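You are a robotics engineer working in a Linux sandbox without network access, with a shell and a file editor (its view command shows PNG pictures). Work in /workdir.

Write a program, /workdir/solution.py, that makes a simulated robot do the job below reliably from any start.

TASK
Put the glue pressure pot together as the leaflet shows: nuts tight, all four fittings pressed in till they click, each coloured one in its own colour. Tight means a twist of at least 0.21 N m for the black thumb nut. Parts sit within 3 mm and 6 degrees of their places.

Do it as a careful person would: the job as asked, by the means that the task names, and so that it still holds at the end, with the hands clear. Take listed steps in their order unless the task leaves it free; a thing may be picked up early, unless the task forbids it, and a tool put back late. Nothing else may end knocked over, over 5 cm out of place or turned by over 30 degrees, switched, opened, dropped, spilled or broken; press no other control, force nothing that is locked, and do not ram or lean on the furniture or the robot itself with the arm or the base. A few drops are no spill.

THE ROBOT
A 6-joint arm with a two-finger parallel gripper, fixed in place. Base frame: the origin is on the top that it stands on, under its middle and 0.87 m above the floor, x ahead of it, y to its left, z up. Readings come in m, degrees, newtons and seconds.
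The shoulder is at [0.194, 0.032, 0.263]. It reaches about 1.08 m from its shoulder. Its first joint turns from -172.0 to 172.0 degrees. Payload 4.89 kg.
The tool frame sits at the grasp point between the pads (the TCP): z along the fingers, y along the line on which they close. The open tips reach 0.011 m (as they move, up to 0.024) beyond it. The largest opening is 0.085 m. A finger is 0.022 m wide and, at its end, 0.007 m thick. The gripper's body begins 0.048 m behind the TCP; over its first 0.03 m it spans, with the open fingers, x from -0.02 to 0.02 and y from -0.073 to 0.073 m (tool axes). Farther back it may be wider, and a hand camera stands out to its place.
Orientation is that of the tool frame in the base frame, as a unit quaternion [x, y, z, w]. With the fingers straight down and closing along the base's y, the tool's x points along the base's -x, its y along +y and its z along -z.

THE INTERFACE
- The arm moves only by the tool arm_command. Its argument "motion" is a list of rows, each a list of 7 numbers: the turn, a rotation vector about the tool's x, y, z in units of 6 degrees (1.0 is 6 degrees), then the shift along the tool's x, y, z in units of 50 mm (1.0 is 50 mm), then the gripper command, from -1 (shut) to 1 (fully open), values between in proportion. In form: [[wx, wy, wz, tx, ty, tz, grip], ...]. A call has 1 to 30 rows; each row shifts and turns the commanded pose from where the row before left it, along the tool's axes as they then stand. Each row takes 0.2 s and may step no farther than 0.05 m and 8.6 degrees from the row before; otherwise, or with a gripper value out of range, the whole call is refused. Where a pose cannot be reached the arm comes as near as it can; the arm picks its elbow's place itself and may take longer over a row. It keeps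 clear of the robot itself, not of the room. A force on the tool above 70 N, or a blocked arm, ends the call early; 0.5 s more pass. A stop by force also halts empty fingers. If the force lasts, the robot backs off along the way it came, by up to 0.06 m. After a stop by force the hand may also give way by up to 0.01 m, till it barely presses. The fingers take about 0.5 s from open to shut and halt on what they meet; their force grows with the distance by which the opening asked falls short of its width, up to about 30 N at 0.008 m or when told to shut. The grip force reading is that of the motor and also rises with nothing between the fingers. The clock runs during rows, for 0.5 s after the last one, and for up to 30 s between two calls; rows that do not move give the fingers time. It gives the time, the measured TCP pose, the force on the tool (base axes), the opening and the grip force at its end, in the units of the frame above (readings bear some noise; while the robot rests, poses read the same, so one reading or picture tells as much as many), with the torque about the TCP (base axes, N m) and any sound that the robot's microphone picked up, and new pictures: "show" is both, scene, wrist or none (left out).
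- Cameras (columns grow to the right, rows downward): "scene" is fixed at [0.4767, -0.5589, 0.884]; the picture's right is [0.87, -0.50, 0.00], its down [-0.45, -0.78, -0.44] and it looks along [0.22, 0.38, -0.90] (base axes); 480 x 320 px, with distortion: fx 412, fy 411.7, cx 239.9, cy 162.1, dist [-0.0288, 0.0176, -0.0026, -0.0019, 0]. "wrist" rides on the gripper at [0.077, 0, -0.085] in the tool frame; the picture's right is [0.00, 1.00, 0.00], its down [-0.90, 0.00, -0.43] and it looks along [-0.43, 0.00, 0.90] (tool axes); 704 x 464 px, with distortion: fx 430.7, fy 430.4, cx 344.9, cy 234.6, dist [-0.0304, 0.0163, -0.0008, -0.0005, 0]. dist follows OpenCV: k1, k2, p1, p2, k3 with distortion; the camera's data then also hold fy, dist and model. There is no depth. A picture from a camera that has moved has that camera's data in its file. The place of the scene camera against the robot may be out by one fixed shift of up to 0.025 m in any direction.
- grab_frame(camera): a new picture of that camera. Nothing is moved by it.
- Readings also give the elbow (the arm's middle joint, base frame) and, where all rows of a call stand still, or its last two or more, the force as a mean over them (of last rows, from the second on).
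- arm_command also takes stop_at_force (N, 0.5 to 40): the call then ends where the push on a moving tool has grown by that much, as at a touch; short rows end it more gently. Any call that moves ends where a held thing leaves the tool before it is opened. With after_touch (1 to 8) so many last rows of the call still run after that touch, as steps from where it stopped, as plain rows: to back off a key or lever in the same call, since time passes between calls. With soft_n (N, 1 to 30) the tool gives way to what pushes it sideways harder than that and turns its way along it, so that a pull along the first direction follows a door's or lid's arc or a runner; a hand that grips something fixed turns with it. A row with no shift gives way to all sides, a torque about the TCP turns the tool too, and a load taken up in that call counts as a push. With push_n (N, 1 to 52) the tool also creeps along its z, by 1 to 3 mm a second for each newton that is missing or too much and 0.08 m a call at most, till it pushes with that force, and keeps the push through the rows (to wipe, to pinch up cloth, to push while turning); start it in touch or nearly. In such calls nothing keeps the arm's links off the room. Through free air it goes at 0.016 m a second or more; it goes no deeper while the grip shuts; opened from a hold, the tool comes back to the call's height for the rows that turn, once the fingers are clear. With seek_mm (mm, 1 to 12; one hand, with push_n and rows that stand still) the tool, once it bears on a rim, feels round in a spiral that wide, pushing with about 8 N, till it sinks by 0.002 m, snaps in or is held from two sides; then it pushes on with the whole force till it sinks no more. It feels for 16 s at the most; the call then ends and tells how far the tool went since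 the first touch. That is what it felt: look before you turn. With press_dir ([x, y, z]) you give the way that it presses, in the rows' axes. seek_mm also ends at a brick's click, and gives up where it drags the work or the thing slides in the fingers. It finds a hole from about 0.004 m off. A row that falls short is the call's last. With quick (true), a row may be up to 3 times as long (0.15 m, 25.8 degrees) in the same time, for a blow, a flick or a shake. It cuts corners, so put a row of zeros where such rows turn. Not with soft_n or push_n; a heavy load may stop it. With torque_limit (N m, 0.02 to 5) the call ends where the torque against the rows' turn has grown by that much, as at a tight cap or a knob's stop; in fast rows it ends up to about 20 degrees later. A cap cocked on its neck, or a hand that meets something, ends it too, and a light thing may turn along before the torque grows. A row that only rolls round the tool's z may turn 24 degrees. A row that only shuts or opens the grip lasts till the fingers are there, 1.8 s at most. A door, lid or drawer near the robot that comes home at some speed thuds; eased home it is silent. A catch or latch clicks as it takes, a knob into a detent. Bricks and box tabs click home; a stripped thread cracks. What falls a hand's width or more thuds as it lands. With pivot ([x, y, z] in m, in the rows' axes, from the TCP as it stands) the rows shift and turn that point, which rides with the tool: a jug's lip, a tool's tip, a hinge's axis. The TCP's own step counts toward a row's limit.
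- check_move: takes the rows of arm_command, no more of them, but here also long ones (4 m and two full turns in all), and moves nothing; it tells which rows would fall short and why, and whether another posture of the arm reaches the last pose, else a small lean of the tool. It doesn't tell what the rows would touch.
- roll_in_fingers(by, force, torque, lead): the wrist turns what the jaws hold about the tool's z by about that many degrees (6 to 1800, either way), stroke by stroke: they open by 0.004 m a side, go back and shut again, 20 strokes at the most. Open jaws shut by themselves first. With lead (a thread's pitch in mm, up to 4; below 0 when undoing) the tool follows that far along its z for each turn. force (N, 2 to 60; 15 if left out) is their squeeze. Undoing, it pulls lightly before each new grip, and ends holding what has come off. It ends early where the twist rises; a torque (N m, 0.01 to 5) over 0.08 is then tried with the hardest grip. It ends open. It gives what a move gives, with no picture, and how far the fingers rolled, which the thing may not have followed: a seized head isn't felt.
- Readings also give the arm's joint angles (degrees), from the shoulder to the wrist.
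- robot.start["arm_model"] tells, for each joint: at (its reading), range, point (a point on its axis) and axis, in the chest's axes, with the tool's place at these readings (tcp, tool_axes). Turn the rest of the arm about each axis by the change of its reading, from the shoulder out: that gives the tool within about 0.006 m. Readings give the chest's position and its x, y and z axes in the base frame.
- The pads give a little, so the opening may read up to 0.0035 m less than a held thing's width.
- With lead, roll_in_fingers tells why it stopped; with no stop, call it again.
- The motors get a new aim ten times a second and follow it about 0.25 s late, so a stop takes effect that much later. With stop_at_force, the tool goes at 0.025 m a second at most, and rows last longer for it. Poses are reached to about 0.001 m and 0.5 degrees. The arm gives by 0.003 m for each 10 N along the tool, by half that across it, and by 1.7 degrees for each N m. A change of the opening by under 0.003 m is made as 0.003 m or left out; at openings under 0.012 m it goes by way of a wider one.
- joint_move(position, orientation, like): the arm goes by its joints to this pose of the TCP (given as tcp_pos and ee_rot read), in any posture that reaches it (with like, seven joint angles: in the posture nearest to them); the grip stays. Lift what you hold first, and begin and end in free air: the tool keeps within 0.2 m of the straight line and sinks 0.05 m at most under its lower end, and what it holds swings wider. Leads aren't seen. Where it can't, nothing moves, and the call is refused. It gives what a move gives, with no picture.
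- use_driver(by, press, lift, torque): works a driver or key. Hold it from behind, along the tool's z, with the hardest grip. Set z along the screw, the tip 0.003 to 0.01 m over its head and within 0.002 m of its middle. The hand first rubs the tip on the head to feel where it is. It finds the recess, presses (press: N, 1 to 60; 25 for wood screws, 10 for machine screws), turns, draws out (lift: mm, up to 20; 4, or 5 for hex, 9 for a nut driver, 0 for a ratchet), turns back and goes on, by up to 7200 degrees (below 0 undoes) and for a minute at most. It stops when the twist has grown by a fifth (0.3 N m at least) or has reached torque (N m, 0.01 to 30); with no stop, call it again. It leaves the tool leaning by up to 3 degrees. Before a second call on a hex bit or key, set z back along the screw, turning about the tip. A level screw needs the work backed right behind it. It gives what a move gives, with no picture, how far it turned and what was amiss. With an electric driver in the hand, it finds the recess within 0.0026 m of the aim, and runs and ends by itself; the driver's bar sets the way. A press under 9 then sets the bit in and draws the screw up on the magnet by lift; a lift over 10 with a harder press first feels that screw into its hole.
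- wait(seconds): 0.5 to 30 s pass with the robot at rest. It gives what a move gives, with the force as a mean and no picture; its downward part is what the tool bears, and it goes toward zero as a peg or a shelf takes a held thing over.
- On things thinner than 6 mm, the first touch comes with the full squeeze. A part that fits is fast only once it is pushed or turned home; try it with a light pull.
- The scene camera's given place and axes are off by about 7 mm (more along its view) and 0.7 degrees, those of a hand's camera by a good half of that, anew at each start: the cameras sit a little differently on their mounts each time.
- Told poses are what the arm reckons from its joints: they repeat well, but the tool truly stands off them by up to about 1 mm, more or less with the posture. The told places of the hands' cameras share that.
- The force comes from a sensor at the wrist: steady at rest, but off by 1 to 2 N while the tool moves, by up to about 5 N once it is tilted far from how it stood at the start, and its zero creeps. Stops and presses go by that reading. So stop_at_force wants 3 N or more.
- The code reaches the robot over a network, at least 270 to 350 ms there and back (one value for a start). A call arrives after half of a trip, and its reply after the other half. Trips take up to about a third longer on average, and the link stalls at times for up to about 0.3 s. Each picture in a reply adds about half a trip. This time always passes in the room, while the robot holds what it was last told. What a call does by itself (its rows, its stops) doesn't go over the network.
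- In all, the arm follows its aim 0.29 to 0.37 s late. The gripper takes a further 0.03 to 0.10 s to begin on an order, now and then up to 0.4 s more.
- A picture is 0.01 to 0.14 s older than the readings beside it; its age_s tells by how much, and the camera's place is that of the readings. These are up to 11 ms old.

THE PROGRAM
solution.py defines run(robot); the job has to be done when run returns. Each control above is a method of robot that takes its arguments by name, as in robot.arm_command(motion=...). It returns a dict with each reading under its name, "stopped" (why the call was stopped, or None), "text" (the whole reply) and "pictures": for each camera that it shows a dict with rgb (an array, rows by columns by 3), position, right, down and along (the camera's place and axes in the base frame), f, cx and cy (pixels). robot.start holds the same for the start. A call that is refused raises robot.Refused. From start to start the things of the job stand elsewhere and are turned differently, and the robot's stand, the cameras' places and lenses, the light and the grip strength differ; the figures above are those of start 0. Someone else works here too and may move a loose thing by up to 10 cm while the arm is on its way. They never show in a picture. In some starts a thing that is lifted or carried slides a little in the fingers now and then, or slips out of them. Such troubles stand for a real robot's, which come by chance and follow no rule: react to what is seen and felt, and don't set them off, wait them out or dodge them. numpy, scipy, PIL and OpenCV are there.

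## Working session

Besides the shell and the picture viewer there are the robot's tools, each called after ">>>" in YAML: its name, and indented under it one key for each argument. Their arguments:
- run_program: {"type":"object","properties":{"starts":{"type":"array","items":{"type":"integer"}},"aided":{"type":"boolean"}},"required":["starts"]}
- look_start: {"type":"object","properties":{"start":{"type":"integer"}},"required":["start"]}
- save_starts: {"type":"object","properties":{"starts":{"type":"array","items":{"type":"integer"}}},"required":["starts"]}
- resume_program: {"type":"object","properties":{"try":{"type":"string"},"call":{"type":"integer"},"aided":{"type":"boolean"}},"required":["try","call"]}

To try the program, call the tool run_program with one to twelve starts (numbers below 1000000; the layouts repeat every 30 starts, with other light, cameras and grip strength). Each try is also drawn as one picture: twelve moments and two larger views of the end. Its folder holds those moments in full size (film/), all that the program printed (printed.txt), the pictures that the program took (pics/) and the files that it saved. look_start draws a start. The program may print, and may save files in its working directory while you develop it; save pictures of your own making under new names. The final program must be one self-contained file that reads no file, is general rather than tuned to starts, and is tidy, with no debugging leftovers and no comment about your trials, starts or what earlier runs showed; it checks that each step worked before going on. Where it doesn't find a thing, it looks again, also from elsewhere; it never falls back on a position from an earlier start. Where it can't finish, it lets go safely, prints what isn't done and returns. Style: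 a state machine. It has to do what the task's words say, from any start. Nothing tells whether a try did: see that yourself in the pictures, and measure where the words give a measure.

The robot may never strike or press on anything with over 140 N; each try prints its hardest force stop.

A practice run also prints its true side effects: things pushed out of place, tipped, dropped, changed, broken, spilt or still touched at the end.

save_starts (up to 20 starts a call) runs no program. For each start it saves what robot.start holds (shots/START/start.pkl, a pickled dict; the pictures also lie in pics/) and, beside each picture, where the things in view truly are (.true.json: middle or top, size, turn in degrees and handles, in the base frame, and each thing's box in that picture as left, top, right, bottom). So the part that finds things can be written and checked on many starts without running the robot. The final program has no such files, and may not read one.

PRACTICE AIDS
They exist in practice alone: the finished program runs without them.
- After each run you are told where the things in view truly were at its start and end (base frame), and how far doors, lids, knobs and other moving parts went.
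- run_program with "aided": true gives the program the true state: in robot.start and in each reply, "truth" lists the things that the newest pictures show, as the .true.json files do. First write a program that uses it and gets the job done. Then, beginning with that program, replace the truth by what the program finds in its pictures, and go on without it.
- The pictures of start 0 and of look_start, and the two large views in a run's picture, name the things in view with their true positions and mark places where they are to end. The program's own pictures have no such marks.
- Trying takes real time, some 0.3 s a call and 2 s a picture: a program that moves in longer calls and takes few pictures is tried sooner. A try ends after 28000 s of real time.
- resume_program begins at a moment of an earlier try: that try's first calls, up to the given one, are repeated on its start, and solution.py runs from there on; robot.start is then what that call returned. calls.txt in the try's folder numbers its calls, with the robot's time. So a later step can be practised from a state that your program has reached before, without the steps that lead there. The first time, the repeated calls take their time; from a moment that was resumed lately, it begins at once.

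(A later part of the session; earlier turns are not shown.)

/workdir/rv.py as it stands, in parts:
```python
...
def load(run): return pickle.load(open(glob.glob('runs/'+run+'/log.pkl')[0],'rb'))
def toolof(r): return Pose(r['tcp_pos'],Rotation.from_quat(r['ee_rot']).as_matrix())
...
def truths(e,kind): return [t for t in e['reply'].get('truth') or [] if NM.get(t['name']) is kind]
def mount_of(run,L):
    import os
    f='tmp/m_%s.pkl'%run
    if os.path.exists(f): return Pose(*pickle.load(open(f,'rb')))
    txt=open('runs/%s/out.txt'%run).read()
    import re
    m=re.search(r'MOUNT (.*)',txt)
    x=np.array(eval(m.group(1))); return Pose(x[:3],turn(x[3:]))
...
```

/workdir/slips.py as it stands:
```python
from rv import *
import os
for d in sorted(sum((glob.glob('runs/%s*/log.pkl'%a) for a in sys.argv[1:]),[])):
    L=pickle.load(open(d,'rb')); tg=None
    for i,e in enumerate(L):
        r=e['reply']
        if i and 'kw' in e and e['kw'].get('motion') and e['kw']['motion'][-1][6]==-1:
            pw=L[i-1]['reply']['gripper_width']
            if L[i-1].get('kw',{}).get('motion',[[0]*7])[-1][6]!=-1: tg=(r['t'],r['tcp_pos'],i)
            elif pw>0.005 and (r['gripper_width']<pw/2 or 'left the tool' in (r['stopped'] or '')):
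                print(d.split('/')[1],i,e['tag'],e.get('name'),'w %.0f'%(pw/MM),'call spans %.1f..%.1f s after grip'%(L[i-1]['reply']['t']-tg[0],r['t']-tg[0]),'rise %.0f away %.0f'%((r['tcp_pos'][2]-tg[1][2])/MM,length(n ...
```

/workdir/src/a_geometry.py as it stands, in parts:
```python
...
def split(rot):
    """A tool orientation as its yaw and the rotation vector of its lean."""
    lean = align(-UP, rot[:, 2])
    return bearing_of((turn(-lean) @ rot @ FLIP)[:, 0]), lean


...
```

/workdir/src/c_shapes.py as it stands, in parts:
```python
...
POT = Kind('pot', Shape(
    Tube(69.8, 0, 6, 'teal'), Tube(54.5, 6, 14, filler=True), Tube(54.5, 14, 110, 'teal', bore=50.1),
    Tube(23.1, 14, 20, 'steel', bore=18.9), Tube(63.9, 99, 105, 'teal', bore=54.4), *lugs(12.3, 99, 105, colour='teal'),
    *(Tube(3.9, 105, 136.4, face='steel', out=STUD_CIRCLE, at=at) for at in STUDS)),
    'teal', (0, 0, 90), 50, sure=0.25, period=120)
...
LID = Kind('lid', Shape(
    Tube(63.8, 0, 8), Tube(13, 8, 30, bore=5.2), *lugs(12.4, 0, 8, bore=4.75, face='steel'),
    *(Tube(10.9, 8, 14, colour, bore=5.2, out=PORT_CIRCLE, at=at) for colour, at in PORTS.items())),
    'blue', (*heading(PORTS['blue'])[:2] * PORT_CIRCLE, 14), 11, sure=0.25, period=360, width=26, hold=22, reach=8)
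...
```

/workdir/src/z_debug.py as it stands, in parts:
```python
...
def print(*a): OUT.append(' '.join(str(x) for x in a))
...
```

>>> run_program:
  starts: [0,6,8,9,10,11,12,13,14,16,17,18]
  aided: true

```text
start 0: the program ran to its end; ended at 1493 s after 244 calls; force stops 0; side effects: none; picture: runs/019_start0/film.png
truly, at the start (base frame, m): pressure pot middle [0.73, -0.227, -0.061], turned -21.0 degrees; glue strainer middle [0.854, -0.348, -0.084], turned -45.0 degrees; lid gasket middle [0.982, -0.411, -0.118], turned -45.0 degrees; pressure pot lid middle [0.544, 0.029, -0.107], turned -45.0 degrees; thick washer middle [0.584, -0.12, -0.118], turned -45.0 degrees; thick washer middle [0.628, -0.076, -0.118], turned -45.0 degrees; thick washer middle [0.672, -0.032, -0.118], turned -45.0 degrees; black thumb nut middle [0.405, -0.033, -0.113], turned -45.0 degrees; black thumb nut middle [0.453, -0.081, -0.113], turned -45.0 degrees; black thumb nut middle [0.501, -0.129, -0.113], turned -45.0 degrees; blue air regulator middle [0.798, -0.411, -0.089], turned -45.0 degrees; black pressure gauge middle [0.858, -0.471, -0.097], turned -45.0 degrees; red safety valve middle [0.918, -0.532, -0.095], turned -45.0 degrees; brass riser pipe middle [0.914, -0.288, -0.068], turned -45.0 degrees
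truly, at the end (base frame, m): pressure pot middle [0.728, -0.227, -0.061], turned -22.0 degrees; lid gasket middle [0.725, -0.236, -0.021], turned 26.0 degrees; pressure pot lid middle [0.729, -0.223, -0.002], turned -22.0 degrees; black thumb nut middle [0.772, -0.295, 0.007], turned -18.0 degrees; black thumb nut middle [0.65, -0.246, 0.007], turned -18.0 degrees; black thumb nut middle [0.753, -0.165, 0.007], turned 2.0 degrees; blue air regulator middle [0.7, -0.203, 0.014], turned -50.0 degrees; black pressure gauge middle [0.71, -0.271, 0.006], turned -20.0 degrees; red safety valve middle [0.764, -0.228, 0.008], turned -20.0 degrees; brass riser pipe middle [0.725, -0.234, -0.005], turned -22.0 degrees; pressure pot leaflet middle [0.93, 0.02, 0.003], turned -50.0 degrees; fittings board middle [0.918, -0.411, -0.111], turned -45.0 degrees; lid board middle [0.536, -0.03, -0.126], turned -45.0 degrees
The pressure pot is put together.

start 6: the program ran to its end; ended at 1669 s after 256 calls; force stops 0; side effects: none; picture: runs/019_start6/film.png
truly, at the start (base frame, m): pressure pot middle [0.778, -0.232, -0.061], turned -49.0 degrees; glue strainer middle [0.854, -0.348, -0.084], turned -45.0 degrees; lid gasket middle [0.981, -0.412, -0.118], turned -45.0 degrees; pressure pot lid middle [0.539, 0.034, -0.107], turned -41.0 degrees; thick washer middle [0.588, -0.112, -0.118], turned -41.0 degrees; thick washer middle [0.629, -0.066, -0.118], turned -41.0 degrees; thick washer middle [0.67, -0.019, -0.118], turned -41.0 degrees; black thumb nut middle [0.404, -0.037, -0.113], turned -41.0 degrees; black thumb nut middle [0.455, -0.082, -0.113], turned -41.0 degrees; black thumb nut middle [0.506, -0.127, -0.113], turned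 -41.0 degrees; blue air regulator middle [0.798, -0.412, -0.089], turned -45.0 degrees; black pressure gauge middle [0.858, -0.472, -0.097], turned -45.0 degrees; red safety valve middle [0.918, -0.532, -0.095], turned -45.0 degrees; brass riser pipe middle [0.914, -0.288, -0.068], turned -45.0 degrees; lid board middle [0.534, -0.025, -0.126], turned -41.0 degrees
truly, at the end (base frame, m): pressure pot middle [0.775, -0.232, -0.061], turned -50.0 degrees; pressure pot lid middle [0.776, -0.23, -0.002], turned -50.0 degrees; black thumb nut middle [0.782, -0.312, 0.007], turned -20.0 degrees; black thumb nut middle [0.697, -0.212, 0.007], turned -15.0 degrees; black thumb nut middle [0.826, -0.188, 0.007], turned 34.0 degrees; blue air regulator middle [0.76, -0.198, 0.014], turned -50.0 degrees; black pressure gauge middle [0.737, -0.264, 0.006], turned -47.0 degrees; red safety valve middle [0.805, -0.251, 0.008], turned -50.0 degrees; brass riser pipe middle [0.767, -0.238, -0.005], turned -50.0 degrees; fittings board middle [0.918, -0.412, -0.111], turned -45.0 degrees; pressure pot leaflet middle [0.86, 0.043, 0.003], turned -45.0 degrees
APPROACH: the gasket is not where it was
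The pressure pot is put together.

start 8: the simulator could not run this start; take another

start 9: the program ran to its end; ended at 1487 s after 235 calls; force stops 0; side effects: none; picture: runs/019_start9/film.png
truly, at the start (base frame, m): pressure pot middle [0.735, -0.231, -0.061], turned -38.0 degrees; glue strainer middle [0.854, -0.348, -0.084], turned -45.0 degrees; lid gasket middle [0.981, -0.412, -0.118], turned -45.0 degrees; pressure pot lid middle [0.544, 0.028, -0.107], turned -45.0 degrees; thick washer middle [0.584, -0.12, -0.118], turned -45.0 degrees; thick washer middle [0.628, -0.076, -0.118], turned -45.0 degrees; thick washer middle [0.672, -0.033, -0.118], turned -45.0 degrees; black thumb nut middle [0.405, -0.033, -0.113], turned -45.0 degrees; black thumb nut middle [0.453, -0.081, -0.113], turned -45.0 degrees; black thumb nut middle [0.501, -0.129, -0.113], turned -45.0 degrees; blue air regulator middle [0.798, -0.412, -0.089], turned -45.0 degrees; black pressure gauge middle [0.858, -0.472, -0.097], turned -45.0 degrees; red safety valve middle [0.918, -0.532, -0.095], turned -45.0 degrees; brass riser pipe middle [0.914, -0.288, -0.068], turned -45.0 degrees; lid board middle [0.536, -0.03, -0.126], turned -45.0 degrees
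truly, at the end (base frame, m): pressure pot middle [0.735, -0.23, -0.061], turned -39.0 degrees; lid gasket middle [0.73, -0.237, -0.021], turned -110.0 degrees; pressure pot lid middle [0.738, -0.228, -0.002], turned -39.0 degrees; black thumb nut middle [0.756, -0.308, 0.007], turned -4.0 degrees; black thumb nut middle [0.654, -0.225, 0.007], turned -5.0 degrees; black thumb nut middle [0.777, -0.179, 0.007], turned -6.0 degrees; blue air regulator middle [0.716, -0.2, 0.014], turned -40.0 degrees; black pressure gauge middle [0.705, -0.268, 0.006], turned -41.0 degrees; red safety valve middle [0.77, -0.244, 0.008], turned -39.0 degrees; brass riser pipe middle [0.73, -0.237, -0.005], turned -39.0 degrees; fittings board middle [0.918, -0.412, -0.111], turned -45.0 degrees; pressure pot leaflet middle [0.865, 0.068, 0.003], turned -30.0 degrees
The pressure pot is put together.

start 10: the simulator could not run this start; take another

start 11: the program did not end by itself; ended at 69 s after 11 calls; force stops 0; side effects: none; picture: runs/019_start11/film.png
truly, at the start (base frame, m): pressure pot middle [0.693, -0.233, -0.061], turned -22.0 degrees; glue strainer middle [0.858, -0.342, -0.084], turned -43.0 degrees; lid gasket middle [0.987, -0.401, -0.118], turned -43.0 degrees; pressure pot lid middle [0.53, 0.026, -0.107], turned -41.0 degrees; thick washer middle [0.581, -0.119, -0.118], turned -41.0 degrees; thick washer middle [0.621, -0.072, -0.118], turned -41.0 degrees; thick washer middle [0.661, -0.025, -0.118], turned -41.0 degrees; black thumb nut middle [0.396, -0.046, -0.113], turned -41.0 degrees; black thumb nut middle [0.447, -0.09, -0.113], turned -41.0 degrees; black thumb nut middle [0.499, -0.134, -0.113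], turned -41.0 degrees; blue air regulator middle [0.803, -0.407, -0.089], turned -43.0 degrees; black pressure gauge middle [0.866, -0.465, -0.097], turned -43.0 degrees; red safety valve middle [0.928, -0.523, -0.095], turned -43.0 degrees; brass riser pipe middle [0.916, -0.28, -0.068], turned -43.0 degrees; lid board middle [0.526, -0.032, -0.126], turned -41.0 degrees
truly, at the end (base frame, m): pressure pot middle [0.693, -0.233, -0.061], turned -22.0 degrees; glue strainer middle [0.858, -0.342, -0.084], turned -43.0 degrees; lid gasket middle [0.987, -0.401, -0.118], turned -43.0 degrees; pressure pot lid middle [0.53, 0.026, -0.107], turned -41.0 degrees; thick washer middle [0.581, -0.119, -0.118], turned -41.0 degrees; thick washer middle [0.621, -0.072, -0.118], turned -41.0 degrees; thick washer middle [0.661, -0.025, -0.118], turned -41.0 degrees; black thumb nut middle [0.396, -0.046, -0.113], turned -41.0 degrees; black thumb nut middle [0.447, -0.09, -0.113], turned -41.0 degrees; black thumb nut middle [0.499, -0.134, -0.113], turned -41.0 degrees; blue air regulator middle [0.803, -0.407, -0.089], turned -43.0 degrees; black pressure gauge middle [0.866, -0.465, -0.097], turned -43.0 degrees; red safety valve middle [0.928, -0.523, -0.095], turned -43.0 degrees; brass riser pipe middle [0.916, -0.28, -0.068], turned -43.0 degrees; lid board middle [0.526, -0.032, -0.126], turned -41.0 degrees; pressure pot leaflet middle [0.929, 0.019, 0.003], turned -40.0 degrees

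start 12: the simulator could not run this start; take another

start 13: the program ran to its end; ended at 900 s after 197 calls; force stops 0; side effects: none; picture: runs/019_start13/film.png
truly, at the start (base frame, m): pressure pot middle [0.721, -0.252, -0.061], turned -48.0 degrees; glue strainer middle [0.854, -0.348, -0.084], turned -45.0 degrees; lid gasket middle [0.982, -0.411, -0.118], turned -45.0 degrees; pressure pot lid middle [0.545, 0.027, -0.107], turned -42.0 degrees; thick washer middle [0.593, -0.119, -0.118], turned -42.0 degrees; thick washer middle [0.634, -0.073, -0.118], turned -42.0 degrees; thick washer middle [0.675, -0.026, -0.118], turned -42.0 degrees; black thumb nut middle [0.409, -0.042, -0.113], turned -42.0 degrees; black thumb nut middle [0.46, -0.087, -0.113], turned -42.0 degrees; black thumb nut middle [0.511, -0.133, -0.113], turned -42.0 degrees; blue air regulator middle [0.798, -0.411, -0.089], turned -45.0 degrees; black pressure gauge middle [0.858, -0.471, -0.097], turned -45.0 degrees; red safety valve middle [0.918, -0.532, -0.095], turned -45.0 degrees; brass riser pipe middle [0.914, -0.288, -0.068], turned -45.0 degrees
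truly, at the end (base frame, m): pressure pot middle [0.722, -0.252, -0.061], turned -46.0 degrees; lid gasket middle [0.716, -0.259, -0.021], turned 72.0 degrees; pressure pot lid middle [0.727, -0.25, -0.002], turned -61.0 degrees; thick washer middle [0.77, -0.205, -0.005], turned -58.0 degrees; thick washer middle [0.65, -0.211, -0.005], turned -41.0 degrees; thick washer middle [0.715, -0.332, -0.005], turned -41.0 degrees; black thumb nut middle [0.409, -0.042, -0.113], turned -42.0 degrees; black thumb nut middle [0.46, -0.087, -0.113], turned -42.0 degrees; black thumb nut middle [0.511, -0.133, -0.113], turned -49.0 degrees; blue air regulator middle [0.798, -0.411, -0.089], turned -45.0 degrees; black pressure gauge middle [0.858, -0.471, -0.097], turned -45.0 degrees; red safety valve middle [0.918, -0.532, -0.095], turned -45.0 degrees; brass riser pipe middle [0.914, -0.288, -0.068], turned -45.0 degrees; lid board middle [0.54, -0.031, -0.126], turned -42.0 degrees
not take the thread
THREAD: the nut did not take the thread
THREAD: the nut did not take the thread
THREAD: the nut did not take the thread
THREAD: the nut did not take the thread
Not done: fit the thumb nut, fit the thumb nut, fit the thumb nut, fit

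start 14: the program ran to its end; ended at 1521 s after 234 calls; force stops 0; side effects: none; picture: runs/019_start14/film.png
truly, at the start (base frame, m): pressure pot middle [0.758, -0.217, -0.061], turned -64.0 degrees; glue strainer middle [0.854, -0.348, -0.084], turned -45.0 degrees; lid gasket middle [0.982, -0.411, -0.118], turned -45.0 degrees; pressure pot lid middle [0.544, 0.029, -0.107], turned -45.0 degrees; thick washer middle [0.584, -0.12, -0.118], turned -45.0 degrees; thick washer middle [0.628, -0.076, -0.118], turned -45.0 degrees; thick washer middle [0.672, -0.032, -0.118], turned -45.0 degrees; black thumb nut middle [0.405, -0.033, -0.113], turned -45.0 degrees; black thumb nut middle [0.453, -0.081, -0.113], turned -45.0 degrees; black thumb nut middle [0.501, -0.129, -0.113], turned -45.0 degrees; blue air regulator middle [0.798, -0.411, -0.089], turned -45.0 degrees; black pressure gauge middle [0.858, -0.471, -0.097], turned -45.0 degrees; red safety valve middle [0.918, -0.532, -0.095], turned -45.0 degrees; brass riser pipe middle [0.914, -0.288, -0.068], turned -45.0 degrees
truly, at the end (base frame, m): pressure pot middle [0.757, -0.217, -0.061], turned -64.0 degrees; pressure pot lid middle [0.76, -0.216, -0.002], turned -64.0 degrees; black thumb nut middle [0.744, -0.297, 0.007], turned -14.0 degrees; black thumb nut middle [0.686, -0.178, 0.007], turned 1.0 degrees; black thumb nut middle [0.817, -0.187, 0.007], turned -9.0 degrees; blue air regulator middle [0.752, -0.182, 0.014], turned -63.0 degrees; black pressure gauge middle [0.713, -0.239, 0.006], turned -64.0 degrees; red safety valve middle [0.783, -0.244, 0.008], turned -61.0 degrees; brass riser pipe middle [0.749, -0.221, -0.005], turned -63.0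 degrees; pressure pot leaflet middle [0.943, -0.005, 0.003], turned -41.0 degrees; fittings board middle [0.918, -0.411, -0.111], turned -45.0 degrees
The pressure pot is put together.

start 16: the program ran to its end; ended at 1582 s after 262 calls; force stops 0; side effects: none; picture: runs/019_start16/film.png
truly, at the start (base frame, m): pressure pot middle [0.724, -0.218, -0.061], turned -41.0 degrees; glue strainer middle [0.833, -0.374, -0.084], turned -45.0 degrees; lid gasket middle [0.961, -0.436, -0.118], turned -45.0 degrees; pressure pot lid middle [0.544, 0.029, -0.107], turned -45.0 degrees; thick washer middle [0.584, -0.12, -0.118], turned -45.0 degrees; thick washer middle [0.628, -0.076, -0.118], turned -45.0 degrees; thick washer middle [0.672, -0.032, -0.118], turned -45.0 degrees; black thumb nut middle [0.405, -0.033, -0.113], turned -45.0 degrees; black thumb nut middle [0.453, -0.081, -0.113], turned -45.0 degrees; black thumb nut middle [0.501, -0.129, -0.113], turned -45.0 degrees; blue air regulator middle [0.777, -0.438, -0.089], turned -45.0 degrees; black pressure gauge middle [0.838, -0.497, -0.097], turned -45.0 degrees; red safety valve middle [0.898, -0.557, -0.095], turned -45.0 degrees; brass riser pipe middle [0.893, -0.313, -0.068], turned -45.0 degrees
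truly, at the end (base frame, m): pressure pot middle [0.723, -0.218, -0.061], turned -42.0 degrees; lid gasket middle [0.716, -0.224, -0.021], turned 6.0 degrees; pressure pot lid middle [0.725, -0.215, -0.002], turned -42.0 degrees; thick washer middle [0.768, -0.168, -0.005], turned -43.0 degrees; black thumb nut middle [0.74, -0.297, 0.007], turned -7.0 degrees; black thumb nut middle [0.643, -0.208, 0.007], turned -7.0 degrees; black thumb nut middle [0.768, -0.168, 0.007], turned -9.0 degrees; blue air regulator middle [0.705, -0.186, 0.014], turned -41.0 degrees; black pressure gauge middle [0.69, -0.253, 0.006], turned -38.0 degrees; red safety valve middle [0.756, -0.232, 0.008], turned -40.0 degrees; brass riser pipe middle [0.717, -0.224, -0.005], turned -42.0 degrees; pressure pot leaflet middle [0.909, -0.004, 0.003], turned -49.0 degrees; fittings board middle [0.897, -0.436, -0.111], turned -45.0 degrees; lid board middle [0.536, -0.03, -0.126], turned -45.0 degrees
CARRY: the part slipped out of the fingers
The pressure pot is put together.

start 17: the program ran to its end; ended at 1559 s after 249 calls; force stops 0; side effects: none; picture: runs/019_start17/film.png
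truly, at the start (base frame, m): pressure pot middle [0.73, -0.27, -0.061], turned -39.0 degrees; glue strainer middle [0.854, -0.348, -0.084], turned -45.0 degrees; lid gasket middle [0.982, -0.411, -0.118], turned -45.0 degrees; pressure pot lid middle [0.544, 0.029, -0.107], turned -45.0 degrees; thick washer middle [0.584, -0.12, -0.118], turned -45.0 degrees; thick washer middle [0.628, -0.076, -0.118], turned -45.0 degrees; thick washer middle [0.672, -0.032, -0.118], turned -45.0 degrees; black thumb nut middle [0.405, -0.033, -0.113], turned -45.0 degrees; black thumb nut middle [0.453, -0.081, -0.113], turned -45.0 degrees; black thumb nut middle [0.501, -0.129, -0.113], turned -45.0 degrees; blue air regulator middle [0.798, -0.411, -0.089], turned -45.0 degrees; black pressure gauge middle [0.858, -0.471, -0.097], turned -45.0 degrees; red safety valve middle [0.918, -0.532, -0.095], turned -45.0 degrees; brass riser pipe middle [0.914, -0.288, -0.068], turned -45.0 degrees; lid board middle [0.536, -0.03, -0.126], turned -45.0 degrees
truly, at the end (base frame, m): pressure pot middle [0.73, -0.27, -0.061], turned -38.0 degrees; pressure pot lid middle [0.732, -0.268, -0.002], turned -38.0 degrees; black thumb nut middle [0.753, -0.348, 0.007], turned -16.0 degrees; black thumb nut middle [0.649, -0.267, 0.007], turned -17.0 degrees; black thumb nut middle [0.771, -0.217, 0.007], turned -9.0 degrees; blue air regulator middle [0.71, -0.241, 0.014], turned -68.0 degrees; black pressure gauge middle [0.701, -0.309, 0.006], turned -35.0 degrees; red safety valve middle [0.765, -0.283, 0.008], turned -36.0 degrees; brass riser pipe middle [0.725, -0.278, -0.005], turned -38.0 degrees; fittings board middle [0.918, -0.411, -0.111], turned -45.0 degrees; pressure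 pot leaflet middle [0.915, 0.007, 0.003], turned -33.0 degrees
APPROACH: the washer is not where it was
The pressure pot is put together.

start 18: the program ran to its end; ended at 1401 s after 228 calls; force stops 0; side effects: none; picture: runs/019_start18/film.png
truly, at the start (base frame, m): pressure pot middle [0.724, -0.247, -0.061], turned -24.0 degrees; glue strainer middle [0.851, -0.354, -0.084], turned -46.0 degrees; lid gasket middle [0.977, -0.419, -0.118], turned -46.0 degrees; pressure pot lid middle [0.544, 0.029, -0.107], turned -45.0 degrees; thick washer middle [0.584, -0.12, -0.118], turned -45.0 degrees; thick washer middle [0.628, -0.076, -0.118], turned -45.0 degrees; thick washer middle [0.672, -0.032, -0.118], turned -45.0 degrees; black thumb nut middle [0.405, -0.033, -0.113], turned -45.0 degrees; black thumb nut middle [0.453, -0.081, -0.113], turned -45.0 degrees; black thumb nut middle [0.501, -0.129, -0.113], turned -45.0 degrees; blue air regulator middle [0.793, -0.416, -0.089], turned -46.0 degrees; black pressure gauge middle [0.852, -0.477, -0.097], turned -46.0 degrees; red safety valve middle [0.912, -0.538, -0.095], turned -46.0 degrees; brass riser pipe middle [0.912, -0.294, -0.068], turned -46.0 degrees; lid board middle [0.536, -0.03, -0.126], turned -45.0 degrees
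truly, at the end (base frame, m): pressure pot middle [0.723, -0.247, -0.061], turned -25.0 degrees; lid gasket middle [0.72, -0.255, -0.021], turned -111.0 degrees; pressure pot lid middle [0.725, -0.244, -0.002], turned -25.0 degrees; black thumb nut middle [0.763, -0.317, 0.007], turned -23.0 degrees; black thumb nut middle [0.644, -0.262, 0.007], turned -23.0 degrees; black thumb nut middle [0.751, -0.186, 0.007], turned -3.0 degrees; blue air regulator middle [0.697, -0.222, 0.014], turned -55.0 degrees; black pressure gauge middle [0.704, -0.291, 0.006], turned -27.0 degrees; red safety valve middle [0.76, -0.251, 0.008], turned -24.0 degrees; brass riser pipe middle [0.72, -0.255, -0.005], turned -25.0 degrees; pressure pot leaflet middle [0.917, -0.022, 0.003], turned -42.0 degrees; fittings board middle [0.913, -0.418, -0.111], turned -46.0 degrees
The pressure pot is put together.
```

```bash
cd /workdir; free -m | head -2; export OMP_NUM_THREADS=1 OPENBLAS_NUM_THREADS=1; ls runs/019_start11; tail -3 runs/019_start11/printed.txt runs/019_start11/calls.txt | cut -c1-200; grep " lid  \|gasket " runs/019_start13/out.txt | cut -c1-210; grep -B2 -A3 "^APPROACH" runs/019_start6/out.txt | cut -c1-150;  grep -A4 "^CARRY" runs/019_start16/out.txt | cut -c1-150; python slips.py 019
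```

```text
               total        used        free      shared  buff/cache   available
Mem:            3984         357        3355          13         501        3627
calls.txt
film
film.png
pics
printed.txt
solution.py
      gasket err [-0.1  1.7 -0.9] tilt 0/0 yaw 45
locate    gasket   #31 t265 c0.5 r0.87 r0.87 [ 0.982 -0.411 -0.119] err [-0.4  0.4 -1.5] tilt 0/0 yaw 45
approach  gasket   #32 t279 c2.1 s0.06 
APPROACH: the gasket is not where it was
locate    gasket   #35 t290 c9.4 r0.85 r0.85 [ 0.943 -0.373 -0.119] err [-0.1  0.3 -1.2] tilt 0/0 yaw 46
approach  gasket   #36 t316 c0.5 s0.79 [ 0.943 -0.372 -0.12 ] err [-0.3  0.7 -1.5] tilt 0/0 yaw 46 stage 0 yaw -83 lean 0
grasp     gasket   #39 t323 c0.0  w 8.0 grip 36
aim       gasket   #41 t342 c6.7 h0.83 s0.65 h0.83 s0.65 held err [-0.7  0.5 -1.2] tilt 0/0 yaw 47 | pot err [-0.5  0.8 -2.1] tilt 0/0 yaw 0 | yaw 35 lean 0
seat      gasket   #42 t348 c0.0  at [ 0.3 -0.1  3.1] F [1.1, 0.5, 1.6]
check     gasket   #45 t357 c0.2 s0.79 s0.91 miss [ 0.5 -0.3  0.2] err [-0.   0.6 -1. ] tilt 0/0 yaw 48
locate    lid      #47 t368 c2.5 r0.84 r0.84 [ 0.537  0.019 -0.108] err [-0.5  0.6 -0.7] tilt 0/0 yaw 1
approach  lid      #48 t376 c0.3 s0.83 [ 0.536  0.019 -0.108] err [-0.7  0.7 -1. ] tilt 0/0 yaw 1 stage 0 yaw 11 lean 0
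grasp     lid      #51 t383 c0.0  w 25.6 grip 36
aim       lid      #53 t391 c1.2 h0.39 s0.52 h0.40 s0.47 held err [-0.9  1.5 -1.3] tilt 0/0 yaw 7 | pot err [-0.3  1.5 -2. ] tilt 0/0 yaw -0 | yaw 4 lean 0
seat      lid      #56 t403 c0.0  at [ 1.   1.8 -0.1] F [-0.5, 1.4, -1.9]
check     lid      #59 t410 c0.2 s0.43 s0.42 miss [ 0.  0. -0.] err [-2.   2.6 -1.1] tilt 0/0 yaw 15
locate    gasket   #31 t280 c0.6 r0.85 r0.85 [ 0.981 -0.412 -0.119] err [-0.   0.4 -1.4] tilt 0/0 yaw 45
approach  gasket   #32 t294 c2.1 s0.08 
APPROACH: the gasket is not where it was
locate    gasket   #35 t307 c0.3  
search    gasket   #36 t313 c3.2  [ 0.936 -0.364 -0.118] err [-0.9  0.4 -0.2] tilt 0/0 yaw 44
locate    gasket   #38 t336 c7.3 r0.82 r0.82 [ 0.936 -0.364 -0.119] err [-0.6  0.2 -1.4] tilt 0/0 yaw 44
CARRY: the part slipped out of the fingers
search    lid      #53 t361 c2.3  [ 0.561 -0.012 -0.11 ] err [ 0.6 -0.1 -2.7] tilt 0/0 yaw -0
locate    lid      #55 t373 c2.6 r0.83 r0.83 [ 0.561 -0.013 -0.108] err [ 0.6 -0.2 -0.5] tilt 0/0 yaw -0
approach  lid      #56 t382 c0.2 s0.79 [ 0.561 -0.013 -0.108] err [ 0.6 -0.3 -0.7] tilt 0/0 yaw 0 stage 0 yaw 6 lean 0
grasp     lid      #59 t388 c0.0  w 25.6 grip 37
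019_start13 66 carry washer w 22 call spans 2.3..4.3 s after grip rise 57 away 35 rows 18 stopped in row 5: 
019_start16 50 carry lid w 26 call spans 2.3..5.1 s after grip rise 60 away 106 rows 20 stopped in row 7: tail: option used in invalid context -- 3
```

```bash
cd /workdir; export OMP_NUM_THREADS=1 OPENBLAS_NUM_THREADS=1; cat runs/019_start11/printed.txt | tail -n 3 | cut -c1-200; tail -n 2 runs/019_start11/calls.txt | cut -c1-200; python - <<'E'
from rv import *
run='019_start13'; L=load(run); m=mount_of(run,L)
for i in range(47,60):
    e=L[i]; r=e['reply']; t=truths(e,LID)
    print(i,e['tag'],'tool yaw %.0f'%split(toolof(r).rot)[0],r['tcp_pos'],r['wrist_force'],r['gripper_width'],t and (t[0]['yaw'],t[0]['tilt'],t[0]['centre']), [x['yaw'] for x in truths(e,POT)], str(r['stopped'])[:30])
E
python rv.py 019_start13 2 0.8 48 52 53 59
```

```text
10 66.2 s arm_command
11 68.6 s arm_command
47 locate tool yaw 47 [0.5213, 0.0027, 0.044] [0.2, 1.2, 0.8] 0.05 (-42.0, 0, [0.545, 0.027, -0.107]) [-48.0] None
48 approach tool yaw 11 [0.5361, 0.019, -0.0583] [1.1, 1.0, 0.6] 0.04 (-42.0, 0, [0.545, 0.027, -0.107]) [-48.0] None
49 grasp tool yaw 11 [0.5366, 0.019, -0.0858] [0.8, 0.4, 0.2] 0.04 (-42.0, 0, [0.545, 0.027, -0.107]) [-48.0] None
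50 grasp tool yaw 11 [0.5366, 0.0191, -0.0856] [-0.5, 1.6, 1.2] 0.0256 (-42.0, 0, [0.545, 0.027, -0.107]) [-48.0] None
51 grasp tool yaw 11 [0.5365, 0.0188, -0.0776] [-0.1, 0.6, -2.8] 0.0256 (-42.0, 0, [0.545, 0.027, -0.099]) [-48.0] None
52 carry tool yaw 5 [0.7144, -0.2575, 0.0633] [0.4, 1.1, -2.3] 0.0252 (-54.0, 0, [0.724, -0.251, 0.042]) [-48.0] None
53 aim tool yaw 4 [0.7148, -0.2565, 0.0486] [1.1, 1.0, -2.7] 0.0252 (-55.0, 0, [0.724, -0.25, 0.027]) [-48.0] None
54 seat tool yaw 4 [0.7139, -0.2573, 0.0442] [0.0, 1.3, -2.2] 0.0252 (-56.0, 0, [0.723, -0.251, 0.022]) [-48.0] stopped in row 5: the force on
55 seat tool yaw 4 [0.7155, -0.2553, 0.0196] [0.0, 0.3, -2.0] 0.024 (-63.0, 0, [0.726, -0.25, -0.002]) [-48.0] stopped in row 3: it sank and 
56 seat tool yaw 4 [0.7156, -0.2552, 0.0196] [-0.5, 1.4, -1.9] 0.024 (-63.0, 0, [0.726, -0.25, -0.002]) [-48.0] stopped in row 3: the force on
57 release tool yaw 4 [0.7156, -0.2553, 0.0196] [-0.3, 1.1, 0.4] 0.0336 (-63.0, 0, [0.726, -0.25, -0.002]) [-48.0] None
58 release tool yaw 4 [0.7159, -0.2552, 0.0547] [0.8, 0.6, 0.2] 0.0336 (-63.0, 0, [0.726, -0.25, -0.002]) [-48.0] None
59 check tool yaw -21 [0.7285, -0.2628, 0.1141] [-0.2, 1.2, -0.8] 0.0852 (-63.0, 0, [0.726, -0.25, -0.002]) [-48.0] None
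```

View /workdir/tmp/o.png

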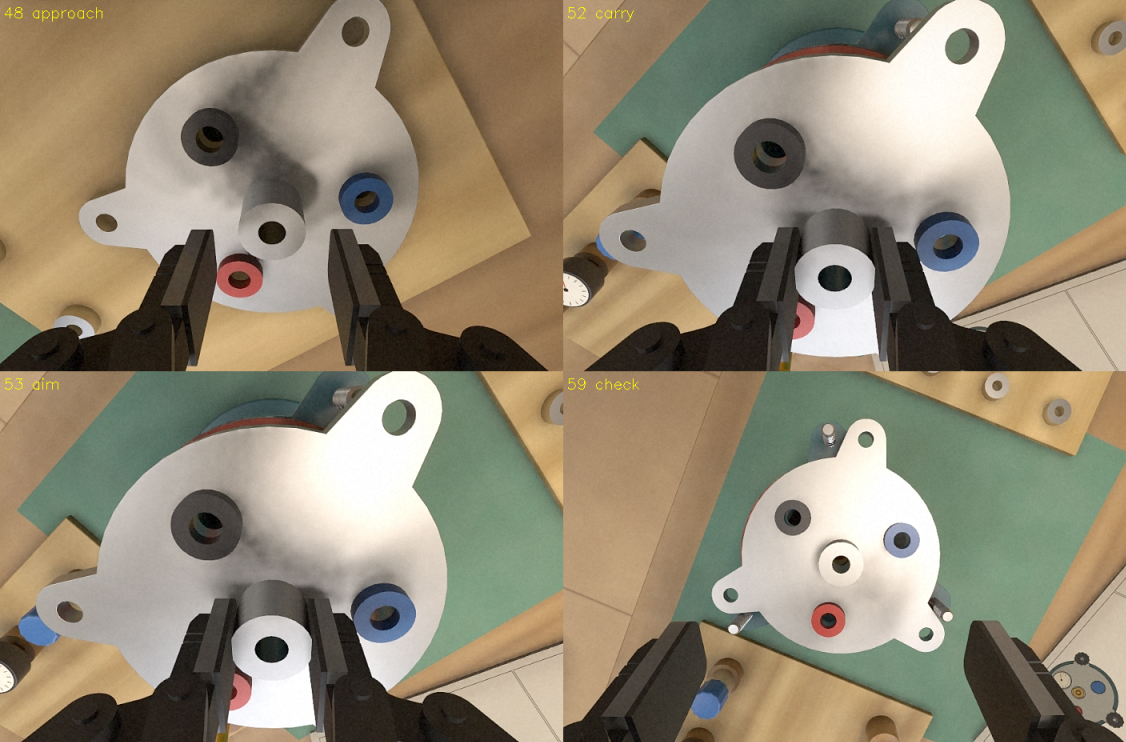

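```bash
cd /workdir; export OMP_NUM_THREADS=1 OPENBLAS_NUM_THREADS=1; python - <<'E'
import re,glob,collections
H=collections.defaultdict(list)
for f in sorted(glob.glob('runs/01[6-9]*/out.txt')):
    for l in open(f):
        w=l.split()
        if not w: continue
        if w[0]=='aim':
            h=re.findall(r' h(0\.\d+)',l); s=re.findall(r' s(0\.\d+)',l)
            if h: H['aim h',w[1]].append(float(h[-1]))
            if s: H['aim track',w[1]].append(float(s[-1]))
        if w[0] in('check','approach'):
            s=re.findall(r' s(0\.\d+)',l)
            if s: H[w[0],w[1]].append(float(s[-1]))
        if w[0]=='locate':
            s=re.findall(r' r(0\.\d+)',l)
            if s: H[w[0],w[1]].append(max(map(float,s)))
for k in sorted(H): v=sorted(H[k]); print(k,len(v),v[:6],'med',v[len(v)//2])
E
```

```text
('aim h', 'gasket') 21 [0.71, 0.72, 0.73, 0.73, 0.74, 0.75] med 0.78
('aim h', 'gauge') 13 [0.8, 0.83, 0.84, 0.87, 0.87, 0.87] med 0.87
('aim h', 'lid') 21 [0.4, 0.74, 0.78, 0.79, 0.79, 0.79] med 0.8
('aim h', 'nut') 70 [0.5, 0.57, 0.59, 0.61, 0.62, 0.62] med 0.68
('aim h', 'pipe') 14 [0.59, 0.63, 0.63, 0.64, 0.65, 0.66] med 0.69
('aim h', 'regulator') 14 [0.7, 0.75, 0.76, 0.79, 0.79, 0.8] med 0.81
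('aim h', 'strainer') 22 [0.68, 0.68, 0.7, 0.71, 0.71, 0.71] med 0.73
('aim h', 'valve') 13 [0.36, 0.37, 0.37, 0.38, 0.38, 0.39] med 0.39
('aim h', 'washer') 72 [0.55, 0.59, 0.61, 0.61, 0.61, 0.61] med 0.78
('aim track', 'gasket') 21 [0.42, 0.44, 0.45, 0.47, 0.47, 0.47] med 0.5
('aim track', 'gauge') 13 [0.63, 0.73, 0.74, 0.77, 0.77, 0.77] med 0.79
('aim track', 'lid') 21 [0.45, 0.46, 0.47, 0.47, 0.48, 0.49] med 0.53
('aim track', 'nut') 70 [0.27, 0.27, 0.67, 0.68, 0.7, 0.7] med 0.78
('aim track', 'pipe') 14 [0.78, 0.8, 0.83, 0.83, 0.84, 0.84] med 0.84
('aim track', 'regulator') 14 [0.69, 0.77, 0.77, 0.77, 0.78, 0.79] med 0.81
('aim track', 'strainer') 22 [0.53, 0.54, 0.56, 0.56, 0.57, 0.57] med 0.58
('aim track', 'valve') 13 [0.49, 0.58, 0.59, 0.64, 0.67, 0.7] med 0.72
('aim track', 'washer') 72 [0.17, 0.19, 0.19, 0.2, 0.21, 0.21] med 0.79
('approach', 'gasket') 34 [0.06, 0.08, 0.13, 0.13, 0.14, 0.14] med 0.67
('approach', 'gauge') 22 [0.54, 0.56, 0.57, 0.57, 0.58, 0.58] med 0.88
('approach', 'lid') 23 [0.35, 0.71, 0.76, 0.76, 0.77, 0.77] med 0.79
('approach', 'nut') 63 [0.01, 0.02, 0.64, 0.65, 0.65, 0.66] med 0.73
('approach', 'pipe') 14 [0.51, 0.63, 0.64, 0.64, 0.64, 0.64] med 0.64
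('approach', 'regulator') 14 [0.65, 0.66, 0.68, 0.68, 0.68, 0.69] med 0.71
('approach', 'strainer') 22 [0.64, 0.64, 0.66, 0.68, 0.68, 0.69] med 0.7
('approach', 'valve') 14 [0.18, 0.65, 0.68, 0.7, 0.71, 0.73] med 0.74
('approach', 'washer') 66 [0.02, 0.03, 0.52, 0.56, 0.57, 0.57] med 0.7
('check', 'gasket') 21 [0.81, 0.82, 0.82, 0.82, 0.82, 0.83] med 0.86
('check', 'gauge') 13 [0.92, 0.92, 0.93, 0.94, 0.94, 0.94] med 0.94
('check', 'lid') 21 [0.13, 0.42, 0.75, 0.77, 0.8, 0.81] med 0.84
('check', 'nut') 57 [0.12, 0.47, 0.49, 0.57, 0.57, 0.58] med 0.71
('check', 'pipe') 16 [0.63, 0.65, 0.66, 0.66, 0.67, 0.68] med 0.69
('check', 'regulator') 14 [0.77, 0.77, 0.77, 0.77, 0.79, 0.8] med 0.82
('check', 'strainer') 22 [0.66, 0.69, 0.71, 0.75, 0.75, 0.76] med 0.8
('check', 'valve') 22 [0.18, 0.18, 0.2, 0.2, 0.2, 0.21] med 0.53
('check', 'washer') 62 [0.0, 0.22, 0.26, 0.26, 0.38, 0.43] med 0.69
('locate', 'gasket') 34 [0.82, 0.84, 0.84, 0.84, 0.84, 0.85] med 0.86
('locate', 'gauge') 26 [0.0, 0.0, 0.62, 0.68, 0.69, 0.69] med 0.82
('locate', 'lid') 23 [0.67, 0.77, 0.8, 0.8, 0.81, 0.81] med 0.83
('locate', 'nut') 65 [0.03, 0.67, 0.68, 0.69, 0.69, 0.7] med 0.72
('locate', 'pipe') 24 [0.19, 0.21, 0.25, 0.35, 0.36, 0.41] med 0.59
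('locate', 'regulator') 14 [0.6, 0.61, 0.61, 0.65, 0.65, 0.65] med 0.67
('locate', 'strainer') 22 [0.66, 0.67, 0.68, 0.68, 0.68, 0.69] med 0.72
('locate', 'valve') 14 [0.47, 0.67, 0.68, 0.7, 0.7, 0.72] med 0.73
('locate', 'washer') 79 [0.0, 0.0, 0.0, 0.0, 0.0, 0.02] med 0.77
```

```bash
cd /workdir && ls && wc -l src/*.py && cat mk.sh ed.py sm.sh && ls runs 2>/dev/null | tail -30
```

```text
ba2.py
ba_gen.py
ba_lid.py
bak
base.py
body.py
chk.py
data.py
ed.py
ev.sh
fing.py
hand.py
kin.py
last.sh
mk.sh
mont.py
old
pics
runs
rv.py
shots
show.py
slides.py
slips.py
sm.sh
solution.py
src
start0
t2.py
t3.py
t4.py
t5.py
t_cal.py
t_col.py
t_col2.py
t_cover.py
t_dim.py
t_find.py
t_hand.py
t_hand2.py
t_label.py
t_leaf.py
t_needle.py
t_plan.py
t_stock.py
tmp
tv.py
vis.py
  129 src/a_geometry.py
   54 src/b_hand.py
  205 src/c_shapes.py
  289 src/d_vision.py
  156 src/e_arm.py
  206 src/f_bench.py
  513 src/g_job.py
   79 src/z_debug.py
 1631 total
# mk.sh [final]
cd /workdir; if [ "$1" = final ]; then cat src/[a-g]_*.py > solution.py; else cat src/[a-g]_*.py src/z_debug.py > solution.py; fi; python -c "import solution" && wc -l solution.py
def sub(p,*pairs):
    p='src/'+p; s=open(p).read()
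    for a,b in zip(pairs[::2],pairs[1::2]):
        assert s.count(a)==1,(p,a,s.count(a))
        s=s.replace(a,b)
    open(p,'w').write(s)
# sm.sh RUN : setbacks per start
for d in runs/$1_start*; do echo "$(basename $d): $(grep -h '^[A-Z]' $d/out.txt | cut -c1-64 | uniq -c | sed 's/^ *1 //; s/^ *//' | tr '\n' '|' | cut -c1-${2:-420})"; done
015_start18
015_start19
015_start20
015_start21
016_start0
016_start1
017_start0
017_start1
017_start5
017_start7
018_start0
018_start15
018_start17
018_start2
018_start3
018_start5
018_start6
018_start7
019_start0
019_start10
019_start11
019_start12
019_start13
019_start14
019_start16
019_start17
019_start18
019_start6
019_start8
019_start9
```

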